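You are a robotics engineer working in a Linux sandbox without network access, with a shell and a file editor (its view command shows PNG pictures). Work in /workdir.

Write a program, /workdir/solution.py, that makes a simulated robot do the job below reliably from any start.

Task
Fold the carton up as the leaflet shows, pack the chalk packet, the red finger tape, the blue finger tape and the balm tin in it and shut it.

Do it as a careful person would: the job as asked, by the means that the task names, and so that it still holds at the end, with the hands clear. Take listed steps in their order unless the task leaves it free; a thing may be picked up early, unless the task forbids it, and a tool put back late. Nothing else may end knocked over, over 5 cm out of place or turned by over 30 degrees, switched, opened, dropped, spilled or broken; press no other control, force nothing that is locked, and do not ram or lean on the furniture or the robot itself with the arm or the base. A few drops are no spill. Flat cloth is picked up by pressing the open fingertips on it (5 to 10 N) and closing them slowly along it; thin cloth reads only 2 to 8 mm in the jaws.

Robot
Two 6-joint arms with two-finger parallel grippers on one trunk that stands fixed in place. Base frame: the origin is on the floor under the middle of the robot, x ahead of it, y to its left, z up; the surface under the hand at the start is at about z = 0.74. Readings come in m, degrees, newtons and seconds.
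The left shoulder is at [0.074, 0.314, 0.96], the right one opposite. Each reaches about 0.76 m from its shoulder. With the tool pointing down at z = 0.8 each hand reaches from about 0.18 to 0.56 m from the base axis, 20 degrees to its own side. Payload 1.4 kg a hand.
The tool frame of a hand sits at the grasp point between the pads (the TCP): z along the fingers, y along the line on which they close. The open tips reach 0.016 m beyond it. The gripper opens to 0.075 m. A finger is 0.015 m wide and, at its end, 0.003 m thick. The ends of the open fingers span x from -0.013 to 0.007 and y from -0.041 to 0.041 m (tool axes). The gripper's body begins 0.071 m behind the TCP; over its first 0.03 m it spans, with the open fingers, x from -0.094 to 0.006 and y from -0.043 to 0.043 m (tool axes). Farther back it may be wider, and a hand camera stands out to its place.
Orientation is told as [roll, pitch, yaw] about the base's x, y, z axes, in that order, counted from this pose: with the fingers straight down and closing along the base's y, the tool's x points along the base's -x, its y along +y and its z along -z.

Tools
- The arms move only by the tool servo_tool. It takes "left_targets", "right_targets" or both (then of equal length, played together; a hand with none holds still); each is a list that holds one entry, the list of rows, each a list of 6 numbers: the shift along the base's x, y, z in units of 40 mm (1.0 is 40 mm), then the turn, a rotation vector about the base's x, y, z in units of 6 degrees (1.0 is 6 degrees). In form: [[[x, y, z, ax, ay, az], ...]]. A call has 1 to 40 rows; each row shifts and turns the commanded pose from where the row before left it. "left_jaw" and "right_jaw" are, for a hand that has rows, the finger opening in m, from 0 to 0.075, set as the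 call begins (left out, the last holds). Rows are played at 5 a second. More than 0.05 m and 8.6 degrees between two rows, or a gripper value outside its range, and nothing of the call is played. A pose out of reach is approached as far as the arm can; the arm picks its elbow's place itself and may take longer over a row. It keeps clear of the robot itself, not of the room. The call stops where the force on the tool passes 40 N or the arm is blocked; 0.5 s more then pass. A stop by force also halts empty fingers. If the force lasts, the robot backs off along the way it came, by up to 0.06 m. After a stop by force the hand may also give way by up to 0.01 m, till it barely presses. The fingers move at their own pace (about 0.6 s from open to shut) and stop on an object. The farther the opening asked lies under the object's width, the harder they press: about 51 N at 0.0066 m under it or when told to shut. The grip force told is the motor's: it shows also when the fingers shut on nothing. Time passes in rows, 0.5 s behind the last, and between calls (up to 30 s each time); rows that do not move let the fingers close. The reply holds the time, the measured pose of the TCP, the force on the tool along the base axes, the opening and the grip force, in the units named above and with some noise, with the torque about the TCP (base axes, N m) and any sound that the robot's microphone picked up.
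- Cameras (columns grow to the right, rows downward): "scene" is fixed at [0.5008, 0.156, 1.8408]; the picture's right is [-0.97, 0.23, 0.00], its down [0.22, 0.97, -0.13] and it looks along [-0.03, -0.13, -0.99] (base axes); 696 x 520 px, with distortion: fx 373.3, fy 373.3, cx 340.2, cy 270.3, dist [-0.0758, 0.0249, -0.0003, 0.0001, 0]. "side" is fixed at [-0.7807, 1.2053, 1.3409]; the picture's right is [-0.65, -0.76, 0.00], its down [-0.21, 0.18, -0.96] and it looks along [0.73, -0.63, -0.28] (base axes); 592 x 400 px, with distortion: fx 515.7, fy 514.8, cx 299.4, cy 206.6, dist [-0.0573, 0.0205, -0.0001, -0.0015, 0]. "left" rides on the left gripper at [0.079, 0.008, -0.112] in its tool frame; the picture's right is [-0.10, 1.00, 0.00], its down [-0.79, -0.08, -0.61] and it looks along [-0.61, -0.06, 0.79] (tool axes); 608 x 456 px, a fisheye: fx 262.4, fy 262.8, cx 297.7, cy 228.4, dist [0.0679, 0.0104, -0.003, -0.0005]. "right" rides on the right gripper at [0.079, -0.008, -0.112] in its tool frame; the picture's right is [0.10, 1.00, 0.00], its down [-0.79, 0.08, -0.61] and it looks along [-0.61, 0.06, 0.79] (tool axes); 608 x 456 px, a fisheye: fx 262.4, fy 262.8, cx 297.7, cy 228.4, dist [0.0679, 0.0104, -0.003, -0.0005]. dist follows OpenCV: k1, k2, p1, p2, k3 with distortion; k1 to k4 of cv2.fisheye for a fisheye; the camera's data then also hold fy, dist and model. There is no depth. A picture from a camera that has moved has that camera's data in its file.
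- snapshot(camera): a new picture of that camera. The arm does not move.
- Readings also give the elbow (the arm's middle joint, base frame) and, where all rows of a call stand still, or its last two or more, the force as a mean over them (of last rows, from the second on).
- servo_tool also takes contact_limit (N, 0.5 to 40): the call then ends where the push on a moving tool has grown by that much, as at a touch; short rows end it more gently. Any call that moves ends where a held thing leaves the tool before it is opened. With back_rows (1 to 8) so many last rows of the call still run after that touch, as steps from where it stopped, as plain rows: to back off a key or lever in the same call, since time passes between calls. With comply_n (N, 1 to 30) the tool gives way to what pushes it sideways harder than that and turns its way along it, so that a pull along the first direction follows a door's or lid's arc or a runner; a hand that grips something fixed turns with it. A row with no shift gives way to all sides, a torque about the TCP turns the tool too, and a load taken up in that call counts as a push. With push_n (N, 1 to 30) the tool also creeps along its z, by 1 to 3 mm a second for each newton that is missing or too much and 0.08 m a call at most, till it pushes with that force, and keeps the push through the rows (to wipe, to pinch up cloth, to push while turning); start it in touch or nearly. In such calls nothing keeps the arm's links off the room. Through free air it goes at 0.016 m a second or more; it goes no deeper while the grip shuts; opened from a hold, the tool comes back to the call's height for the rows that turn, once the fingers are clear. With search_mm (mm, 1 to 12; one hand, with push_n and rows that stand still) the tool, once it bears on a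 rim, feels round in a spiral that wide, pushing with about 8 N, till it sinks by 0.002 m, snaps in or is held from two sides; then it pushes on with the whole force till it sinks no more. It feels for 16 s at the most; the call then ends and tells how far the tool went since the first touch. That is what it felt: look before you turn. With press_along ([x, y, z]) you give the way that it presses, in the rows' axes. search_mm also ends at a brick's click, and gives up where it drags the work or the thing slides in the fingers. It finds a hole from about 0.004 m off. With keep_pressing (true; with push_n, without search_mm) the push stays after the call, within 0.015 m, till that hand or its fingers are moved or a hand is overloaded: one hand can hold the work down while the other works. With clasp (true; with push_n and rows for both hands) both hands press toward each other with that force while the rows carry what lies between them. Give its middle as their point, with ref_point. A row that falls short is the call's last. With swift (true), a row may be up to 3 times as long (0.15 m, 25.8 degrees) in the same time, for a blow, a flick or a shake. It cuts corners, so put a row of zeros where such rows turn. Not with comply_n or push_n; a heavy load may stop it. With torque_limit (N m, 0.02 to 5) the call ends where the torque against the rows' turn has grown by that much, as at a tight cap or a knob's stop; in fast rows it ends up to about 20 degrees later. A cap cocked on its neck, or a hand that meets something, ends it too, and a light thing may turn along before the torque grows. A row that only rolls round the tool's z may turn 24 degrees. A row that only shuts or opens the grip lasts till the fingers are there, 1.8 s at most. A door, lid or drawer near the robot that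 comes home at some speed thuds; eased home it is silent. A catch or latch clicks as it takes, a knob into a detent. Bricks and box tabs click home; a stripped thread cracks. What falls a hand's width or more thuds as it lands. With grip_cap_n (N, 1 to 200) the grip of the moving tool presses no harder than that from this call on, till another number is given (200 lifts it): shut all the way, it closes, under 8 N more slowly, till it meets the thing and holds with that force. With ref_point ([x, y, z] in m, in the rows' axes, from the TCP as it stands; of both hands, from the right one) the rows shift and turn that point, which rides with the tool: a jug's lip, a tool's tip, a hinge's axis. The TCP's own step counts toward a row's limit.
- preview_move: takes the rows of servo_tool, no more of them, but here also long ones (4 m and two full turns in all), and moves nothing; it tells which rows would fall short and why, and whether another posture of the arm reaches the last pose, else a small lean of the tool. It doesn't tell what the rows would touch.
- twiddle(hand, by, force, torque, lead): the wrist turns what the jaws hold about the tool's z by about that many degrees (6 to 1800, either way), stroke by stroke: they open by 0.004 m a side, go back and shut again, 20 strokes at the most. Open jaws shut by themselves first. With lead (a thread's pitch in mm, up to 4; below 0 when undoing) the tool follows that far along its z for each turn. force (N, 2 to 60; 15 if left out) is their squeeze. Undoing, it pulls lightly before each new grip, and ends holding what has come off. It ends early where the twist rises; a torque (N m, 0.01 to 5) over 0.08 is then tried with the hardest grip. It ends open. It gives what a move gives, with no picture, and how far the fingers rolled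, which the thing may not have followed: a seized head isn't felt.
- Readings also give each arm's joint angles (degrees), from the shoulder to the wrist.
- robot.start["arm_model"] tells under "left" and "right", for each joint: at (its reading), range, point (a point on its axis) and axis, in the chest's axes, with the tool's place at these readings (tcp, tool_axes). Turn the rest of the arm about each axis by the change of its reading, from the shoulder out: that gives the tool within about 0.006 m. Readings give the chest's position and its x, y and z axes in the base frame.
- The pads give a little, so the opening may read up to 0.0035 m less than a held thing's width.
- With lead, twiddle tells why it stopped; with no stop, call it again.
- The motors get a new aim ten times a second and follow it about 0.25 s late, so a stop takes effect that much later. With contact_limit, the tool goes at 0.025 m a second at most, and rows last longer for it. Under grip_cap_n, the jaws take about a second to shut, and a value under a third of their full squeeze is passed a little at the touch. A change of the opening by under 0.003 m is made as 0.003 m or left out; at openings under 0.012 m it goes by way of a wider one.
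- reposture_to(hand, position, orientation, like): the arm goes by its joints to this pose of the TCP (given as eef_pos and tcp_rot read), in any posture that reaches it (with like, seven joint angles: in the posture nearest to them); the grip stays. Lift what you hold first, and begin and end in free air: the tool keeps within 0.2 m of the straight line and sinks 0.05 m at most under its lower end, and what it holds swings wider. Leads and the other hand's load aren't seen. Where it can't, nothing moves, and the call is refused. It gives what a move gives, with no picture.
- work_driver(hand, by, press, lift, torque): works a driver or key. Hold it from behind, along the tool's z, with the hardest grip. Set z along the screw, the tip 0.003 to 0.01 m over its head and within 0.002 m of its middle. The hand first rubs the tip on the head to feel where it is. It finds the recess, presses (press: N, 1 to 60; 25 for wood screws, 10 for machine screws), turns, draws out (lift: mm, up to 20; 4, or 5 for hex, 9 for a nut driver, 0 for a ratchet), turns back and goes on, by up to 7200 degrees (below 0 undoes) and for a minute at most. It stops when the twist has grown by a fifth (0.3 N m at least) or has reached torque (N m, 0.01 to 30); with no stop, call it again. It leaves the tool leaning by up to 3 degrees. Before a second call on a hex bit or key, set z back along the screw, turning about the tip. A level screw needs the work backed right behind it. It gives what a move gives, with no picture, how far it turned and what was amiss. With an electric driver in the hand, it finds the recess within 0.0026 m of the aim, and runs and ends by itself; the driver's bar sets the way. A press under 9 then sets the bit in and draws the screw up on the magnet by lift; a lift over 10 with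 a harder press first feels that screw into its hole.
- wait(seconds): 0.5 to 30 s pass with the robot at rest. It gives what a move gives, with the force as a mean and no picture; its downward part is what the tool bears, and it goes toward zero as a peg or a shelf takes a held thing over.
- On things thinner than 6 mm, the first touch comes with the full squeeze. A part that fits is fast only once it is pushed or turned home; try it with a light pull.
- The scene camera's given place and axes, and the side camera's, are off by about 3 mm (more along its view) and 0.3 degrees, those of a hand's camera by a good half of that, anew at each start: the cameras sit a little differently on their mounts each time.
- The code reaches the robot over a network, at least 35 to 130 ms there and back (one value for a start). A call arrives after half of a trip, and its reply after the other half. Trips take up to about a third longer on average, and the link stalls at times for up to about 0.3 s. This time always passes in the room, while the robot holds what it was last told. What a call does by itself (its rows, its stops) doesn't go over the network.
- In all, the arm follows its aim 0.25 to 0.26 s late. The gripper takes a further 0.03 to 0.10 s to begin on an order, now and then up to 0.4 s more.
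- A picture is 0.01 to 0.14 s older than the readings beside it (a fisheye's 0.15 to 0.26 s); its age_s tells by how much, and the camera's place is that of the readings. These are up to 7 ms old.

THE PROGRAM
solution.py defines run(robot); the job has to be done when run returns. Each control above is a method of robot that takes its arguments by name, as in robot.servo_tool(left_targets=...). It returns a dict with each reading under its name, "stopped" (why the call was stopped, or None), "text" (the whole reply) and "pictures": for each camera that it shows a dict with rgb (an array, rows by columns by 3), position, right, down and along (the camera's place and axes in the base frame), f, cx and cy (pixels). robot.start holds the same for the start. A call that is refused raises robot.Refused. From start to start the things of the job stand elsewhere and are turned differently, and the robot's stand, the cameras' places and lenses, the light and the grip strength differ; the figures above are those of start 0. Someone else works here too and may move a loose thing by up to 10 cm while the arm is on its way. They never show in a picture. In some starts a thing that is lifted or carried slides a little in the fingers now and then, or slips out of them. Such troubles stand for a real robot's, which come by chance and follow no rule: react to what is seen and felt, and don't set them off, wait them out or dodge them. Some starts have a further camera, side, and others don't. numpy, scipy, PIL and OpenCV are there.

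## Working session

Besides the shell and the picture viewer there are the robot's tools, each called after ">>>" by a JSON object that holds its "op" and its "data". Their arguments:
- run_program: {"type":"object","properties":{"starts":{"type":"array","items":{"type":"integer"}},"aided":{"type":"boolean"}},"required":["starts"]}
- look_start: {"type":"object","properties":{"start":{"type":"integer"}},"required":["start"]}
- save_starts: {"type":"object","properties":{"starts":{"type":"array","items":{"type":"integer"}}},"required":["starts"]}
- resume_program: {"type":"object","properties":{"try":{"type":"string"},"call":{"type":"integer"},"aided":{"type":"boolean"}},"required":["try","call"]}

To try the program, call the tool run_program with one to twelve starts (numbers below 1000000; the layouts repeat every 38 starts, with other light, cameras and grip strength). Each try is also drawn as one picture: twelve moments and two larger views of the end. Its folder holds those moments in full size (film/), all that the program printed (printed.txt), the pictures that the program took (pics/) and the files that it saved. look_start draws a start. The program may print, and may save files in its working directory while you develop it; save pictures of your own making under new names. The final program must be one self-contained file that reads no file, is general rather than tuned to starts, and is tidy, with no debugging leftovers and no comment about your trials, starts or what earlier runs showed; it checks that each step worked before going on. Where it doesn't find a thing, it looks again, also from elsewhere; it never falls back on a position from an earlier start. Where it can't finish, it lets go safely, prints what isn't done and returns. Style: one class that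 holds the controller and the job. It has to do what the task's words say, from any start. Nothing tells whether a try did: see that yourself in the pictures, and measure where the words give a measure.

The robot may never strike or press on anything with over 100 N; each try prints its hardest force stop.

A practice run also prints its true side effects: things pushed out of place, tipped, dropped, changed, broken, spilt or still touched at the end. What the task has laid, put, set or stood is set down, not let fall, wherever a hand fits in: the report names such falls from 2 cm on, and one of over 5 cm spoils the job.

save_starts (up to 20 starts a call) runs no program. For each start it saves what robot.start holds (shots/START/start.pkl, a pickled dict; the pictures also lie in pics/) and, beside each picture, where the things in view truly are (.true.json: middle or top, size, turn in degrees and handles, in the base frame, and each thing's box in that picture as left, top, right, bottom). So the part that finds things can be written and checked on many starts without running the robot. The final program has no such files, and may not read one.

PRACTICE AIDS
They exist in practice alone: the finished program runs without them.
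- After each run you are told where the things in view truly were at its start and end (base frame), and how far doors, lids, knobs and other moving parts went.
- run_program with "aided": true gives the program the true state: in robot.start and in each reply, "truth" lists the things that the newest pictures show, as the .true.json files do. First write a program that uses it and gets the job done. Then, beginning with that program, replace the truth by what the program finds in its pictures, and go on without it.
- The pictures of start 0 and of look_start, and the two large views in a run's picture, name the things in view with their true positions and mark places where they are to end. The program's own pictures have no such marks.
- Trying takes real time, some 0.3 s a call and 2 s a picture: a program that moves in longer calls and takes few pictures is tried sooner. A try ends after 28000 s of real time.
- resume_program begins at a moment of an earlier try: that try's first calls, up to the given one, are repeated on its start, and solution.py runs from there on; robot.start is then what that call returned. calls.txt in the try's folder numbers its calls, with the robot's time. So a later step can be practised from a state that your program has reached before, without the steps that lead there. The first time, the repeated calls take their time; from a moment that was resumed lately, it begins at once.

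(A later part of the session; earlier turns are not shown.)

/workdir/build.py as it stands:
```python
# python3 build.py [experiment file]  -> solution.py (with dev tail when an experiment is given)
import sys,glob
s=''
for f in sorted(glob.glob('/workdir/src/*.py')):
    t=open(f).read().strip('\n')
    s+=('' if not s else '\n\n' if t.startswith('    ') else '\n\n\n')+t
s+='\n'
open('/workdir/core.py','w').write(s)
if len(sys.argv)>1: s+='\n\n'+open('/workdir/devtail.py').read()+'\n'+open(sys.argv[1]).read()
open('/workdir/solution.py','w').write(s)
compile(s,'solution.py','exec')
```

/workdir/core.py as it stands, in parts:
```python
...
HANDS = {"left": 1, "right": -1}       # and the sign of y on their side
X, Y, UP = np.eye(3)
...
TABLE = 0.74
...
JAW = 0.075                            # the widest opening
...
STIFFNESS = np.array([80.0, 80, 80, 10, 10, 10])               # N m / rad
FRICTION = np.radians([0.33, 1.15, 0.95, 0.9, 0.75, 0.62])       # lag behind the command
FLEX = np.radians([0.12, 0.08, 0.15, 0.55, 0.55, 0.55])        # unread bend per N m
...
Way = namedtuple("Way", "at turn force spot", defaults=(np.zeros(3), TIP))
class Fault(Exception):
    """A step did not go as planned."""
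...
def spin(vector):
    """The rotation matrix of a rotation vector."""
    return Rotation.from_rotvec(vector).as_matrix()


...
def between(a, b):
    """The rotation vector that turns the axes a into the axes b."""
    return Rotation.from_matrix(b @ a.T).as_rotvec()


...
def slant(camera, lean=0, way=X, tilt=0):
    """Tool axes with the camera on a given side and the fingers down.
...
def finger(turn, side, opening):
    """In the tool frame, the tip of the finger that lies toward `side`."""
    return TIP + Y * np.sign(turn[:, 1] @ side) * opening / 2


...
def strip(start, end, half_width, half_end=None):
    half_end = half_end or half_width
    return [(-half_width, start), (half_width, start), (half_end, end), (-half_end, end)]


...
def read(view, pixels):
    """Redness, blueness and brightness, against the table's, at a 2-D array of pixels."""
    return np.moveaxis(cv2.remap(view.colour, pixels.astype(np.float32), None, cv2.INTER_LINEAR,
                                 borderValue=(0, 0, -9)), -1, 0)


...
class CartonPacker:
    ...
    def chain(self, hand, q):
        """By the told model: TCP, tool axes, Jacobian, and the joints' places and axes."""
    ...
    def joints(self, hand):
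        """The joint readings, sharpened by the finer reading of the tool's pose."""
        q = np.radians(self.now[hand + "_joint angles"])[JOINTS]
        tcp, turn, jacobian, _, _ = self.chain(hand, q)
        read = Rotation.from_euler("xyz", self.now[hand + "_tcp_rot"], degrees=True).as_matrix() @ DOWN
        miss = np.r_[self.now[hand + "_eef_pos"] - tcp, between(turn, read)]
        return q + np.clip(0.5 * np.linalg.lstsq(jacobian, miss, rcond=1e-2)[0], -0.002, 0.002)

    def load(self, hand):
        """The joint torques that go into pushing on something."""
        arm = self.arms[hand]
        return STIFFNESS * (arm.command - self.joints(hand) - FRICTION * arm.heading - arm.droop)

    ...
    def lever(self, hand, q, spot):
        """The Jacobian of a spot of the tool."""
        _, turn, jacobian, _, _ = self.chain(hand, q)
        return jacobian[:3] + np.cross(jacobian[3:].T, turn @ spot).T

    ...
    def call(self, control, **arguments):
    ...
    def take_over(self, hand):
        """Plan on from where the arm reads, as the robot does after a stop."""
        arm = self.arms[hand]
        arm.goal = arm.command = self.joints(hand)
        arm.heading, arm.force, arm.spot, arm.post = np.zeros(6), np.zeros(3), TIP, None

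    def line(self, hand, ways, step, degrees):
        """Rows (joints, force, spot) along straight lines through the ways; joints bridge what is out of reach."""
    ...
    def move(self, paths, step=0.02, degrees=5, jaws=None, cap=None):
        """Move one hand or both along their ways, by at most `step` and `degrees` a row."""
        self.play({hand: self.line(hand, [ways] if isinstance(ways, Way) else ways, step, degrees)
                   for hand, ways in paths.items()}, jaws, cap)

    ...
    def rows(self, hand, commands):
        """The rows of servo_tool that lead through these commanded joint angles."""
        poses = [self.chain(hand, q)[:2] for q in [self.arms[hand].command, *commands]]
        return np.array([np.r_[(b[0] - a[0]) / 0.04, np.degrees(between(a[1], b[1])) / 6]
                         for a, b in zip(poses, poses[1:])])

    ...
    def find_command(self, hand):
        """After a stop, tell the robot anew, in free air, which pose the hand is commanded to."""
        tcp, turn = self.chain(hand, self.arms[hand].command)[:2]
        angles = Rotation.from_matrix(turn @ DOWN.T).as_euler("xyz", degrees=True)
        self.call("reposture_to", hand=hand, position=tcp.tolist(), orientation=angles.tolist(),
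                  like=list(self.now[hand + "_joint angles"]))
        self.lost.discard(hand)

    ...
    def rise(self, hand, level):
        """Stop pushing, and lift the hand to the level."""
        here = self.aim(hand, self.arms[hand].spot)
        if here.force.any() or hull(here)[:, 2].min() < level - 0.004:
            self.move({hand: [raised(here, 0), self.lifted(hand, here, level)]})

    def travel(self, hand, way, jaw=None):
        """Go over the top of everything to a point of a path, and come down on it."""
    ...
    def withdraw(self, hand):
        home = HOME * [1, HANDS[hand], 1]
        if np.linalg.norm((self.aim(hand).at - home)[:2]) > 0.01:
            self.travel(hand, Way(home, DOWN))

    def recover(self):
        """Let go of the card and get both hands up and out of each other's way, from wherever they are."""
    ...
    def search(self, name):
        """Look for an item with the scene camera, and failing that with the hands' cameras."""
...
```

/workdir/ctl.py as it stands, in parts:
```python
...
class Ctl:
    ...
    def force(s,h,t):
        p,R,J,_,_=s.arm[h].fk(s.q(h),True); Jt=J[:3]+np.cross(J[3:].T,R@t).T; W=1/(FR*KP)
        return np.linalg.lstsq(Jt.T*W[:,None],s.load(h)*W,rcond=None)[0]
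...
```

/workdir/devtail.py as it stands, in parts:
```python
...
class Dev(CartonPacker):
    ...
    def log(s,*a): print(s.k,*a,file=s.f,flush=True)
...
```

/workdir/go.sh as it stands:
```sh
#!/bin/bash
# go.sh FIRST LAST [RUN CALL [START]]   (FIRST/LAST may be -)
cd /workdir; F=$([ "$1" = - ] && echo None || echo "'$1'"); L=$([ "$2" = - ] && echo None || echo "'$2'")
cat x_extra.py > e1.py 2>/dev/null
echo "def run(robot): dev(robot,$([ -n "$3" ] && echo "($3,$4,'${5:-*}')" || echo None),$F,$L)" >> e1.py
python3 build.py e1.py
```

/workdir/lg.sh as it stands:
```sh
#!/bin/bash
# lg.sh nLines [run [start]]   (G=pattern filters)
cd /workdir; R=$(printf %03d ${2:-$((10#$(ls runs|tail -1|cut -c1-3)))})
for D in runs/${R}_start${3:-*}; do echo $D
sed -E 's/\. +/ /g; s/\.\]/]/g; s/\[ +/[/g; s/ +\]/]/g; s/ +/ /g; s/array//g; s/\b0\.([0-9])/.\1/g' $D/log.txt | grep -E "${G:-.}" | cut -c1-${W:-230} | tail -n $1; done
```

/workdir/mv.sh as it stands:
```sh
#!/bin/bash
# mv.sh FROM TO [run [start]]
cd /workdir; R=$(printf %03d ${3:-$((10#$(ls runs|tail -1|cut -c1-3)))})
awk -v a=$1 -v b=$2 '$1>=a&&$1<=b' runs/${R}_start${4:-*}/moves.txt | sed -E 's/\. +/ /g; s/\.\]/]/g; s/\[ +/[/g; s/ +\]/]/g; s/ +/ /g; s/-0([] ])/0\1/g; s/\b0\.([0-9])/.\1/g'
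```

```bash
cd /workdir && sed -n '586,589p' runs/092_start60/calls.txt | cut -c1-400; grep -n "calibrated\|survey" runs/092_*/log.txt | cut -c1-200; ./mv.sh 470 484 92 50
```

```text
586 643.0 s servo_tool
587 643.1 s preview_move
588 645.9 s servo_tool
589 646.0 s preview_move
runs/092_start194/log.txt:1:8 survey [  0.316   0.057 338.321] off [-3.787 -1.128] edge 0.135 wall -0.550 {'chal': array([  0.25,   0.4 , 102.  ]), 'red ': array([0.37, 0.43, 0.  ]), 'blue': array([ 0
runs/092_start194/log.txt:3:128 calibrated left True [ 0.7 -0.   0.1 -0.7  2.5 -2.3] [-4.4 -4.4 -1.5  0.7  1.4  0.3]
runs/092_start194/log.txt:4:250 calibrated right True [-0.3  1.3  0.4  2.2 -0.6 -2.4] [ 7.6 -0.1 -0.3  2.   0.9 -0.6]
runs/092_start47/log.txt:1:8 survey [  0.288   0.015 158.615] off [-4.471 -5.867] edge 0.095 wall -0.555 {'chal': array([  0.52,   0.27, 340.  ]), 'red ': array([0.46, 0.43, 0.  ]), 'blue': array([ 0.
runs/092_start47/log.txt:3:133 calibrated left True [-0.5  0.3  0.2 -2.6 -1.2 -0.4] [-13.5  -6.7   1.2  -1.6   0.1   0.8]
runs/092_start47/log.txt:4:280 calibrated right True [ 0.   0.3  0.6  1.4  0.8 -2.9] [ 4.8 -3.   0.4  2.7  2.5 -1.4]
runs/092_start49/log.txt:1:8 survey [  0.511  -0.011 149.258] off [11.38   3.318] edge 0.355 wall -0.550 {'chal': array([  0.66,   0.35, 216.  ]), 'red ': array([0.5 , 0.31, 0.  ]), 'blue': array([ 0.
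runs/092_start49/log.txt:3:133 calibrated left True [-0.7  0.3  0.2 -1.2 -1.5 -1.8] [ 5.4  3.1 -1.6  1.1  0.8  0. ]
runs/092_start49/log.txt:4:255 calibrated right True [ 0.5 -0.6  0.5 -0.8  1.9 -0.7] [ 8.8  8.2 -4.8 -1.   0.3 -0.1]
runs/092_start50/log.txt:1:8 survey [  0.466  -0.072 179.676] off [-1.499  2.318] edge 0.290 wall -0.600 {'chal': array([  0.64,   0.33, 112.  ]), 'red ': array([0.45, 0.28, 0.  ]), 'blue': array([ 0.
runs/092_start50/log.txt:3:128 calibrated left True [ 0.1  0.5  0.  -5.4  0.  -0.2] [-22.1   4.2   2.5  -3.1   0.    2.5]
runs/092_start50/log.txt:4:250 calibrated right True [ 0.5 -0.2 -0.4 -1.   2.1  4.6] [-8.9  2.7 -2.9  2.8 -0.8 -0.8]
runs/092_start53/log.txt:1:8 survey [  0.488   0.031 151.364] off [ 0.362 -0.313] edge 0.295 wall -0.600 {'chal': array([ 0.67,  0.24, 46.  ]), 'red ': array([0.46, 0.28, 0.  ]), 'blue': array([ 0.63,
runs/092_start53/log.txt:3:128 calibrated left True [ 0.4 -0.4  0.6 -2.7  1.8 -4. ] [-9.3 -6.5 -0.3  0.8 -0.7  0.9]
runs/092_start53/log.txt:4:250 calibrated right True [ 0.4 -0.9  0.3  1.1  1.7  2.5] [ 2.2  0.2 -2.1  3.8  0.3 -2.5]
runs/092_start57/log.txt:1:8 survey [  0.523   0.139 147.648] off [1.097 4.888] edge 0.350 wall -0.490 {'chal': array([  0.74,   0.41, 282.  ]), 'red ': array([0.45, 0.38, 0.  ]), 'blue': array([ 0.5 
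runs/092_start57/log.txt:3:128 calibrated left True [-0.2  0.6  0.9  0.1 -0.6  6.6] [ 6.2  9.  -0.5  0.6 -1.1 -2.5]
runs/092_start57/log.txt:4:255 calibrated right True [ 0.3  0.8  1.2 -2.7  1.   3.4] [-2.5  4.2  0.9  0.   2.7 -0.7]
runs/092_start60/log.txt:1:8 survey [  0.452  -0.02  167.69 ] off [ 5.545 -1.587] edge 0.250 wall -0.550 {'chal': array([  0.38,   0.36, 114.  ]), 'red ': array([0.59, 0.29, 0.  ]), 'blue': array([ 0.
runs/092_start60/log.txt:3:128 calibrated left True [-0.1  0.6  0.3  1.4  0.3 -2.6] [11.  -4.7 -2.9  1.7 -0.9 -2. ]
runs/092_start60/log.txt:4:250 calibrated right True [ 0.  -1.   1.  10.1 -2.6 -1.6] [49.8 -6.8 -9.4  1.7  0.6 -0.7]
runs/092_start63/log.txt:1:8 survey [  0.315   0.083 188.613] off [ 4.868 -3.392] edge 0.163 wall -0.555 {'chal': array([  0.31,   0.48, 164.  ]), 'red ': array([0.37, 0.32, 0.  ]), 'blue': array([ 0.
runs/092_start63/log.txt:3:128 calibrated left True [-0.3  0.6  1.   1.  -0.8  0.4] [14.7 -3.7 -1.  -0.3 -1.7  0.6]
runs/092_start63/log.txt:4:250 calibrated right True [-0.7 -0.1  0.4 -1.9 -1.5 -1.8] [-4.  -2.1  0.1  0.3  0.2 -1.1]
runs/092_start64/log.txt:1:8 survey [  0.417   0.143 143.112] off [-1.691  9.145] edge 0.245 wall -0.481 {'chal': array([ 0.63,  0.4 , 78.  ]), 'red ': array([0.5 , 0.47, 0.  ]), 'blue': array([ 0.56,
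runs/092_start64/log.txt:3:138 calibrated left True [ 0.2  0.3  0.7  1.2  1.8 -3.3] [ 3.3  2.1 -2.1 -2.  -1.5  1.6]
runs/092_start64/log.txt:4:260 calibrated right True [-0.2  0.6  0.2 -1.6 -0.9  0.1] [-6.6  8.  -0.5  0.1  0.9 -0.9]
runs/092_start74/log.txt:1:8 survey [ 0.463  0.008 42.193] off [-1.37   0.596] edge 0.290 wall -0.550 {'chal': array([ 0.58,  0.49, 34.  ]), 'red ': array([0.54, 0.32, 0.  ]), 'blue': array([ 0.4 , -0
runs/092_start74/log.txt:3:143 calibrated left True [ 1.   0.3  0.2 -3.5  2.4  0.3] [-12.1   3.    1.3   0.4   0.2  -0.4]
runs/092_start74/log.txt:4:280 calibrated right True [-1.4 -0.1  0.8 -0.7 -2.   2.9] [-6.2  4.  -2.   1.1  2.3 -0.3]
471 r [133 394 142] err [-1.5 -1.4 1.5] dr [-1 0 -1] F [0 0 -1] w .0 g 34.3
474 l [76 -20 53] err [0 -2.7 .1] dr [-1 0 0] F [0 0 0] w 75.0 g .1
476 l [77 -23 8] err [-1.5 -.3 -1.3] dr [0 0 0] F [0 0 -1] w 75.0 g .0
478 l [102 -23 4] err [-.1 .3 2.4] dr [1 -1 0] F [0 0 -16] w 74.7 g .0
482 l [120 -29 129] err [-3.3 4.9 -2.9] dr [1 1 0] F [0 -1 1] w 75.0 g .0
```

```bash
cd /workdir && grep "####" runs/092_start50/log.txt | head; python3 - <<'E'
import pickle,numpy as np
s=pickle.load(open('shots/0/start.pkl','rb'))
m=s['arm_model']['left']
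print(m['range']); print(np.round(m['point'],3)); print(m['at'])
E
cat > x_extra.py <<'E'
def _x(c):
    for hand,pts in (('left',[(.30,.25,'y',0),(.30,.25,'y',12),(.34,.25,'y',0),(.42,.25,'y',0),(.34,.3,'x',0)]),('right',[(.32,-.25,'y',0),(.42,-.25,'y',0)])):
        for x,y,cam,lean in pts:
            camera=Y*HANDS[hand] if cam=='y' else -X
            turn=slant(camera,lean); side=X if cam=='y' else Y
            spot=finger(turn,side,JAW*.85)
            foot=np.r_[x+.037,y+.08*HANDS[hand],TABLE]
            try:
                c.travel(hand,Way(foot+.006*UP,turn,spot=spot),JAW)
                for F in (12,20,23,26,28,30,32,34,36,38):
                    w=Way(foot,turn,-F*UP,spot); rows=c.line(hand,[w],.004,5)
                    A=c.arms[hand]; q=rows[-1][:6]; cmd=q+FRICTION*A.heading+A.droop+w.force@c.lever(hand,q,spot)*(1/STIFFNESS+FLEX)
                    try: c.move({hand:w},step=.004); ok=1
                    except Fault as f: ok=0; msg=str(f)[:50]
                    j=c.joints(hand); a=c.chain(hand,cmd); b=c.chain(hand,j)
                    if F>=26 or not ok: c.log(hand[0],x,cam,lean,F,'ok' if ok else msg,'dq',np.degrees(cmd-j).round(1),'dp',((a[0]-b[0])*1e3).round(),'dr %.1f'%np.degrees(np.linalg.norm(between(a[1],b[1]))),'cmd',np.degrees(cmd).round())
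                    if not ok: raise Fault('x')
                c.rise(hand,TABLE+.1)
            except Fault as f:
                if str(f)!='x': c.log('fault',f)
                c.recover()
        c.withdraw(hand)
_f=_flat; _flat=lambda c:_f(c)+[('x',lambda:_x(c))]
E
```

```text
252 #### make_room  t=236 real=315
276 #### bring  t=260 real=340
335 #### fold_side -1 t=324 real=421
430 #### bring  t=446 real=576
464 #### fold_side 1 t=480 real=621
715 #### end t=771 real=871
[[-148.0, 173.0], [-88.0, 118.0], [0.0, 0.0], [2.0, 175.0], [-88.0, 88.0], [2.0, 178.0], [-118.0, 118.0]]
[[ 0.06   0.3   -0.041]
 [ 0.074  0.314  0.   ]
 [ 0.074  0.314  0.   ]
 [ 0.145  0.388  0.243]
 [ 0.32   0.57   0.233]
 [ 0.348  0.599  0.16 ]
 [ 0.32   0.571  0.124]]
[-46.08, 22.76, 0.0, 83.33, 73.15, 90.44, -45.39]
```

```bash
cd /workdir && python3 - <<'E'
s=open('x_extra.py').read()
s=s.replace("""(('left',[(.30,.25,'y',0),(.30,.25,'y',12),(.34,.25,'y',0),(.42,.25,'y',0),(.34,.3,'x',0)]),('right',[(.32,-.25,'y',0),(.42,-.25,'y',0)]))""",
"""(('left',[(.30,.01,'y',0),(.30,.01,'y',12),(.30,.01,'y',24),(.34,.01,'y',0),(.39,.01,'y',0),(.36,.01,'x',0)]),('right',[(.31,-.07,'y',0),(.39,-.07,'y',0)]))""")
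open('x_extra.py','w').write(s)
E
./go.sh x x 92 464 50
```

```text
(no output)
```

>>> {"op": "resume_program", "data": {"try": "runs/092_start50", "call": 464, "aided": true}}

```text
start 50: the program ran to its end; ended at 657 s after 165 calls; force stops 2, the hardest at 41 N; side effects: none; picture: runs/095_start50/film.png
truly, at the start (base frame, m): carton middle [0.467, -0.074, 0.741], turned -180.0 degrees; chalk packet middle [0.639, 0.327, 0.752], turned 112.0 degrees; carton inside top [0.467, -0.076, 0.743], turned -180.0 degrees; finger tape middle [0.451, 0.277, 0.75], turned -55.0 degrees; finger tape middle [0.547, -0.457, 0.75], turned -54.0 degrees; balm tin middle [0.687, -0.338, 0.75], turned -24.0 degrees; carton right front ear middle [0.346, 0.033, 0.741], turned to -0.0 degrees (shut 90.0, open 0.0); carton inner wall middle [0.467, 0.087, 0.741], turned to -0.0 degrees (shut 90.0, open 0.0); carton wall top middle [0.467, 0.06, 0.741], turned to -0.0 degrees (shut 90.0, open 0.0); carton front wall middle [0.467, 0.032, 0.741], turned to -0.0 degrees (shut 90.0, open 0.0); carton right side middle [0.346, -0.074, 0.741], turned to 0.0 degrees (shut 90.0, open 0.0); carton right lid wing middle [0.356, -0.285, 0.741], turned to 0.0 degrees (shut 90.0, open 0.0); carton left front ear middle [0.588, 0.033, 0.741], turned to -0.0 degrees (shut 90.0, open 0.0); carton right back ear middle [0.346, -0.18, 0.741], turned to 0.0 degrees (shut 90.0, open 0.0); carton lid flap middle [0.467, -0.378, 0.741], turned to 0.0 degrees (shut 90.0, open 0.0); carton back wall middle [0.467, -0.18, 0.741], turned to -0.0 degrees (shut 90.0, open 0.0)
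truly, at the end (base frame, m): carton middle [0.412, 0.052, 0.742], turned -179.0 degrees; chalk packet middle [0.639, 0.327, 0.752], turned 112.0 degrees; carton inside top [0.412, 0.05, 0.743], turned -179.0 degrees; finger tape middle [0.382, 0.311, 0.75], turned -49.0 degrees; finger tape middle [0.547, -0.457, 0.75], turned -54.0 degrees; balm tin middle [0.687, -0.338, 0.75], turned -24.0 degrees; carton lid flap middle [0.42, -0.252, 0.742], turned to 0.1 degrees (shut 90.0, open 0.0); carton inner wall middle [0.408, 0.213, 0.742], turned to -0.0 degrees (shut 90.0, open 0.0); carton right front ear middle [0.289, 0.156, 0.742], turned to 0.4 degrees (shut 90.0, open 0.0); carton right lid wing middle [0.307, -0.162, 0.742], turned to 0.2 degrees (shut 90.0, open 0.0); carton wall top middle [0.409, 0.186, 0.742], turned to -0.0 degrees (shut 90.0, open 0.0); carton front wall middle [0.41, 0.158, 0.742], turned to 0.0 degrees (shut 90.0, open 0.0); carton lid middle [0.417, -0.156, 0.741], turned to 0.0 degrees (shut 90.0, open 0.0); carton left front ear middle [0.517, 0.16, 0.766], turned to -20.3 degrees (shut 90.0, open 0.0); carton right back ear middle [0.294, -0.057, 0.742], turned to 0.1 degrees (shut 90.0, open 0.0); carton right side middle [0.291, 0.049, 0.742], turned to 0.0 degrees (shut 90.0, open 0.0)
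truly, parts that move: carton right front ear turns from 90 (shut) to 0 (open) degrees: -0 at the start, -0 to 0.4 on the way, 0.4 at the end; carton inner wall turns from 90 (shut) to 0 (open) degrees: -0 at the start, -0 to -0 on the way, -0 at the end; carton wall top turns from 90 (shut) to 0 (open) degrees: -0 at the start, -0 to -0 on the way, -0 at the end; carton front wall turns from 90 (shut) to 0 (open) degrees: -0 at the start, -0 to 0.1 on the way, 0 at the end; carton right side turns from 90 (shut) to 0 (open) degrees: 0 at the start, -0.4 to 0 on the way, 0 at the end; carton right lid wing turns from 90 (shut) to 0 (open) degrees: 0 at the start, 0 to 0.2 on the way, 0.2 at the end; carton left front ear turns from 90 (shut) to 0 (open) degrees: -0 at the start, -39.6 to -0 on the way, -20.3 at the end; carton right back ear turns from 90 (shut) to 0 (open) degrees: 0 at the start, 0 to 0.1 on the way, 0.1 at the end
```

```bash
cd /workdir && W=200 ./lg.sh 70 95
```

```text
runs/095_start50
476 l .3 y 0 26 ok dq [-.2 7.7 3.2 -6.3 -8.1 -.7] dp [-36 4 -53] dr 9.3 cmd [44 47 111 33 81 -46]
478 l .3 y 0 28 ok dq [-.1 8.2 3.5 -6.8 -8.7 -.7] dp [-39 4 -56] dr 10.0 cmd [44 47 111 33 81 -46]
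480 !! STOP stopped in row 1 (left hand): the arm was blocked (hand on something outside); the commanded pose is now the measured one
480 l .3 y 0 30 stopped in row 1 (left hand): the arm was blocked dq [-.1 9.3 3.9 -6.6 -9.5 -.9] dp [-47 9 -62] dr 11.6 cmd [44 48 111 33 80 -46]
480 !! FAULT Fault('x') [] 
500 !! STOP stopped in row 1 (left hand): the arm was blocked (hand on something outside); the commanded pose is now the measured one
500 l .3 y 12 23 stopped in row 1 (left hand): the arm was blocked dq [.3 7.7 3.9 -.3 -4 0] dp [-54 27 -44] dr 12.0 cmd [40 40 121 28 76 -50]
500 !! FAULT Fault('x') [] 
514 !! STOP stopped in row 6 (left hand): the arm was blocked (hand on something outside); the commanded pose is now the measured one
514 l .3 y 24 20 stopped in row 6 (left hand): the arm was blocked dq [.5 7.3 3.6 3.1 .9 .8] dp [-59 40 -40] dr 14.3 cmd [34 35 130 20 70 -52]
514 !! FAULT Fault('x') [] 
532 !! STOP stopped in row 1 (left hand): the arm was blocked (hand on something outside); the commanded pose is now the measured one
532 l .34 y 0 26 stopped in row 1 (left hand): the arm was blocked dq [.1 8.9 3.9 -5.4 -9.2 -1] dp [-50 7 -65] dr 11.8 cmd [40 53 102 38 80 -51]
532 !! FAULT Fault('x') [] 
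548 !! STOP stopped in row 1 (left hand): the arm was blocked (hand on something outside); the commanded pose is now the measured one
548 l .39 y 0 23 stopped in row 1 (left hand): the arm was blocked dq [.1 8.8 4.1 -4.4 -8.3 -.8] dp [-52 7 -72] dr 11.8 cmd [36 60 88 46 81 -55]
548 !! FAULT Fault('x') [] 
566 l .36 x 0 26 ok dq [.1 8.9 3.6 -13.4 -.8 .2] dp [-7 0 -84] dr 1.2 cmd [32 67 74 44 88 32]
568 l .36 x 0 28 ok dq [.1 9.2 4 -14.4 -.8 .2] dp [-7 0 -88] dr 1.4 cmd [32 68 74 43 88 32]
570 l .36 x 0 30 ok dq [.2 9.9 3.9 -15.4 -.8 .2] dp [-6 -0 -93] dr 1.8 cmd [32 68 74 42 88 32]
572 l .36 x 0 32 ok dq [.2 10.5 4.2 -16.4 -.9 .2] dp [-7 0 -99] dr 1.9 cmd [32 69 75 41 88 32]
574 !! STOP stopped in row 1 (left hand): the force on the tool passed its limit at 41 N (the readings are from after the stop); the commanded pose is now the measured one
574 l .36 x 0 34 stopped in row 1 (left hand): the force on the too dq [.2 11.5 5.1 -17.5 -1 .2] dp [-13 2 -109] dr 1.3 cmd [32 70 75 40 88 32]
574 !! FAULT Fault('x') [] 
592 r .31 y 0 26 ok dq [-0 7.4 3.5 -2.5 -8.4 -.7] dp [-52 -7 -42] dr 11.9 cmd [36 39 125 28 79 -60]
594 r .31 y 0 28 ok dq [.1 7.8 3.8 -2.6 -9 -.7] dp [-56 -8 -44] dr 12.7 cmd [36 40 125 28 79 -60]
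596 !! STOP stopped in row 1 (right hand): the arm was blocked (hand on something outside); the commanded pose is now the measured one
596 r .31 y 0 30 stopped in row 1 (right hand): the arm was blocked dq [0 9 4.5 -2.5 -9.9 -.8] dp [-66 -12 -50] dr 14.8 cmd [36 40 126 28 78 -60]
596 !! FAULT Fault('x') [] 
614 r .39 y 0 26 ok dq [.2 8.8 4.5 -1.3 -7.7 -.7] dp [-68 -10 -60] dr 14.2 cmd [29 51 106 38 79 -66]
616 r .39 y 0 28 ok dq [.2 9.4 4.8 -1.3 -8.3 -.8] dp [-73 -11 -64] dr 15.2 cmd [29 52 106 38 79 -66]
618 r .39 y 0 30 ok dq [.2 10 5.1 -1.3 -8.8 -.7] dp [-79 -12 -66] dr 16.3 cmd [29 53 106 38 78 -66]
620 r .39 y 0 32 ok dq [.2 10.6 5.4 -1.2 -9.4 -.8] dp [-84 -13 -69] dr 17.4 cmd [29 53 107 38 78 -66]
622 !! STOP stopped in row 1 (right hand): the force on the tool passed its limit at 41 N (the readings are from after the stop); the commanded pose is now the measured one
622 r .39 y 0 34 stopped in row 1 (right hand): the force on the to dq [.3 11.9 6.3 -1.1 -10.2 -.9] dp [-97 -17 -78] dr 19.8 cmd [29 54 107 38 77 -66]
622 !! FAULT Fault('x') [] 
628 #### end t=657 real=106
629 truth {'rs': 0, 'rbe': 0, 'rfe': 0, 'rw': 0, 'iw': 0, 'bw': 0, 'wt': 0, 'fw': 0, 'l': 0, 'ls': 89, 'f': 0, 'lw': 0, 'lfe': -20, 'lbe': -18}
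```

```bash
cd /workdir && python3 - <<'E'
import re
T=re.split(r'\n(?=\d+ [a-z_]+ )',open('runs/095_start50/texts.txt').read())
for t in T:
    k=int(t.split()[0])
    if 'eef_pos' not in t: continue
    h='left' if k<580 else 'right'
    g=lambda n:re.search(h+'_'+n+r': (.*)',t)[1].replace(', ',' ')
    if float(g('eef_pos').strip('[]').split()[2])<.765: print(k,re.search(r'time: (\S+)',t)[1],g('eef_pos'),g('tcp_rot'),'F',g('wrist_force'),g('torque'),'STOP' if 'stopped' in t else '')
E
```

```text
468 484.9 [0.3097 0.0988 0.7634] [-4.3 3.3 -89.6] F [0.1 -0.3 0.7] [0.02 0.06 0.01] 
470 487.0 [0.3079 0.0993 0.7599] [-4.3 3.5 -89.7] F [-0.9 0.6 18.7] [-0.08 -0.45 0.04] 
472 488.8 [0.307 0.1008 0.7594] [-4.6 3.7 -89.7] F [-1.0 0.6 29.3] [-0.14 -0.75 0.01] 
474 489.7 [0.3048 0.1028 0.7563] [-5.1 4.3 -89.7] F [-1.2 1.5 30.3] [-0.17 -0.78 -0.03] 
476 490.6 [0.3041 0.1029 0.7565] [-5.1 4.3 -89.8] F [-0.3 0.0 34.7] [-0.16 -0.93 -0.05] 
478 491.4 [0.3041 0.1031 0.7565] [-5.2 4.3 -89.8] F [-1.6 1.1 36.7] [-0.19 -0.96 -0.03] 
480 492.8 [0.3086 0.0995 0.7592] [-4.1 3.4 -89.6] F [-0.3 -0.7 6.0] [-0.11 -0.19 0.07] STOP
494 512.7 [0.3094 0.1013 0.7598] [-5.1 -9.2 -88.7] F [0.2 0.5 1.6] [0.07 0.02 0.01] 
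496 514.9 [0.3077 0.1033 0.7576] [-5.0 -8.8 -88.8] F [-1.6 1.8 20.8] [0.0 -0.71 0.01] 
498 516.8 [0.3041 0.1068 0.7537] [-5.7 -8.0 -88.8] F [-1.8 1.1 28.2] [-0.08 -1.02 0.05] 
500 518.2 [0.3087 0.1028 0.7572] [-4.8 -9.0 -88.7] F [-1.1 -1.6 6.0] [-0.06 -0.37 0.02] STOP
510 532.8 [0.3067 0.1038 0.7561] [-6.1 -21.3 -87.2] F [-0.9 1.1 3.7] [0.0 -0.03 0.02] 
512 534.9 [0.3068 0.106 0.755] [-5.9 -21.0 -87.3] F [-3.5 3.1 25.0] [-0.02 -1.06 0.08] 
514 537.2 [0.3071 0.1049 0.7548] [-5.7 -21.4 -87.2] F [-1.2 -0.2 5.5] [-0.05 -0.4 0.04] STOP
524 551.8 [0.3504 0.0968 0.7638] [-4.9 2.6 -89.8] F [1.0 0.4 1.6] [0.03 0.06 -0.01] 
526 553.8 [0.3475 0.0979 0.7601] [-5.2 2.6 -89.9] F [-0.6 0.6 17.8] [-0.06 -0.73 -0.03] 
528 555.7 [0.3466 0.0984 0.7592] [-5.2 3.0 -90.1] F [-2.5 0.9 28.0] [-0.12 -1.13 -0.02] 
530 556.6 [0.3444 0.1005 0.7562] [-5.7 3.5 -90.1] F [-1.8 1.5 28.8] [-0.13 -1.21 -0.01] 
532 557.9 [0.3482 0.0979 0.7593] [-4.7 2.8 -90.0] F [-0.4 -0.2 5.8] [-0.09 -0.35 -0.01] STOP
542 572.6 [0.3993 0.0959 0.7642] [-5.1 2.3 -89.8] F [0.0 0.2 1.3] [0.04 0.05 -0.02] 
544 574.7 [0.397 0.0962 0.7595] [-5.4 2.4 -89.9] F [-1.0 0.6 17.6] [-0.05 -0.69 0.02] 
546 576.6 [0.3947 0.0982 0.7585] [-5.6 2.8 -90.0] F [-1.6 0.9 27.0] [-0.06 -1.09 -0.04] 
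548 578.0 [0.398 0.0966 0.7592] [-4.9 2.5 -89.9] F [0.4 -0.4 3.8] [-0.07 -0.28 -0.03] STOP
560 594.3 [0.4004 0.0613 0.7613] [1.8 5.0 0.6] F [-1.2 1.3 17.6] [0.59 -0.02 -0.03] 
562 596.4 [0.4002 0.0613 0.761] [1.8 5.0 0.6] F [-2.2 1.5 27.1] [0.94 -0.09 0.01] 
564 597.4 [0.3998 0.0615 0.7605] [1.8 5.1 0.6] F [-0.1 -0.5 30.7] [1.11 -0.06 -0.03] 
566 598.3 [0.3983 0.0625 0.7581] [2.1 5.4 0.6] F [-0.3 1.3 32.6] [1.13 -0.11 -0.01] 
568 599.4 [0.3982 0.0624 0.7566] [2.1 5.5 0.6] F [-1.7 1.0 33.6] [1.18 -0.14 -0.03] 
570 600.2 [0.3966 0.0636 0.7559] [2.3 5.8 0.6] F [-0.5 0.6 35.6] [1.27 -0.11 0.03] 
572 601.1 [0.3967 0.0638 0.7558] [2.3 5.8 0.6] F [-0.6 1.2 38.2] [1.35 -0.12 0.02] 
574 602.4 [0.4012 0.0617 0.7606] [1.9 4.9 0.6] F [1.7 -2.2 5.3] [0.28 -0.06 -0.05] STOP
584 616.4 [0.3159 -0.1552 0.7587] [3.5 -1.0 94.1] F [0.0 -0.3 1.3] [-0.05 0.0 -0.05] 
586 618.4 [0.3143 -0.1557 0.7564] [3.3 -0.9 94.3] F [-1.2 0.7 20.9] [0.02 -0.74 0.0] 
588 620.3 [0.311 -0.1587 0.7539] [3.9 -0.3 94.3] F [-1.2 1.0 27.5] [0.01 -1.09 -0.01] 
590 621.2 [0.3097 -0.1591 0.7528] [4.2 -0.1 94.4] F [-1.2 0.3 30.5] [0.0 -1.16 0.01] 
592 622.0 [0.3093 -0.1589 0.7527] [4.2 -0.1 94.4] F [-1.4 0.2 32.8] [0.04 -1.31 0.04] 
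594 622.9 [0.3093 -0.1593 0.7526] [4.3 -0.1 94.4] F [-2.1 -0.2 35.3] [0.06 -1.37 0.01] 
596 624.3 [0.3151 -0.1562 0.7566] [3.0 -0.5 94.3] F [-1.2 1.5 5.8] [0.07 -0.36 0.03] STOP
597 625.1 [0.3154 -0.1565 0.757] [2.9 -0.4 94.3] F [-0.3 0.6 4.9] [0.05 -0.25 0.02] 
606 638.6 [0.3974 -0.1533 0.7591] [3.0 -1.7 93.9] F [0.8 -1.3 1.4] [-0.01 0.04 -0.03] 
608 640.7 [0.3957 -0.1536 0.7562] [3.1 -1.6 94.0] F [0.2 -0.1 18.1] [0.0 -0.16 -0.15] 
610 642.7 [0.3925 -0.1553 0.7539] [3.7 -1.4 94.0] F [2.1 -0.4 27.3] [-0.05 -0.08 -0.06] 
612 643.6 [0.3907 -0.1559 0.7513] [4.2 -1.2 94.1] F [1.5 0.3 29.3] [-0.03 -0.07 -0.17] 
614 644.5 [0.3904 -0.156 0.7511] [4.3 -1.2 94.0] F [2.0 -0.4 32.2] [-0.05 -0.04 -0.19] 
616 645.3 [0.3902 -0.1562 0.751] [4.3 -1.2 94.0] F [2.5 1.0 34.3] [-0.04 -0.07 -0.13] 
618 646.2 [0.3898 -0.1563 0.7504] [4.4 -1.2 94.1] F [3.9 -0.4 36.2] [-0.05 -0.06 -0.16] 
620 647.2 [0.3897 -0.1565 0.7503] [4.4 -1.2 94.0] F [1.8 1.0 39.4] [-0.11 -0.15 -0.17] 
622 648.3 [0.3965 -0.1538 0.7565] [3.0 -1.6 93.9] F [0.3 1.0 6.1] [-0.02 -0.28 0.0] STOP
623 649.0 [0.3972 -0.1543 0.7572] [2.8 -1.4 93.9] F [-0.3 1.5 4.7] [0.06 -0.19 0.04] 
```

```bash
cd /workdir && cat > x_extra.py <<'E'
def _x(c):
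    hand='left'
    for name,row in (('-x',[-.1,0,0,0,0,0]),('+x',[.1,0,0,0,0,0]),('+y',[0,.1,0,0,0,0]),('-y',[0,-.1,0,0,0,0]),('rx',[0,0,0,1/6,0,0]),('ry',[0,0,0,0,1/6,0]),('-ry',[0,0,0,0,-1/6,0])):
        turn=slant(-X); foot=np.r_[.44,.42,TABLE]
        try:
            c.travel(hand,Way(foot+.006*UP,turn),0)
            c.move({hand:Way(foot,turn,-20*UP)},step=.004)
            p,R=c.chain(hand,c.arms[hand].command)[:2]; last=''
            for k in range(24):
                n=3 if k<3 else 1
                r=c.call('servo_tool',left_targets=[[row]*n])
                p=p+np.array(row[:3])*.04*n; R=spin(np.radians(np.array(row[3:])*6*n))@R
                b=c.chain(hand,c.joints(hand))
                now=f"k{k} dp {((p-b[0])*1e3).round()} dr {np.degrees(between(b[1],R)).round(1)} F {r['left_wrist_force']} T {r['left_torque']} at {r['left_eef_pos']}"
                if r['stopped']: c.log(name,'last',last); c.log(name,'stop',now); break
                last=now
                if np.linalg.norm(b[0][:2]-foot[:2])>.045: c.log(name,'slid',now); break
            else: c.log(name,'never',now)
            if not r['stopped']:
                back=[(-np.array(row)*2).tolist()]*((k+7)//2)
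                c.call('servo_tool',left_targets=[back])
            else: c.take_over(hand)
            c.rise(hand,TABLE+.1); c.find_command(hand)
        except Fault as f:
            c.log('fault',f); c.recover()
    c.withdraw(hand)
_f=_flat; _flat=lambda c:_f(c)+[('x',lambda:_x(c))]
E
./go.sh x x 92 464 50
```

```text
(no output)
```

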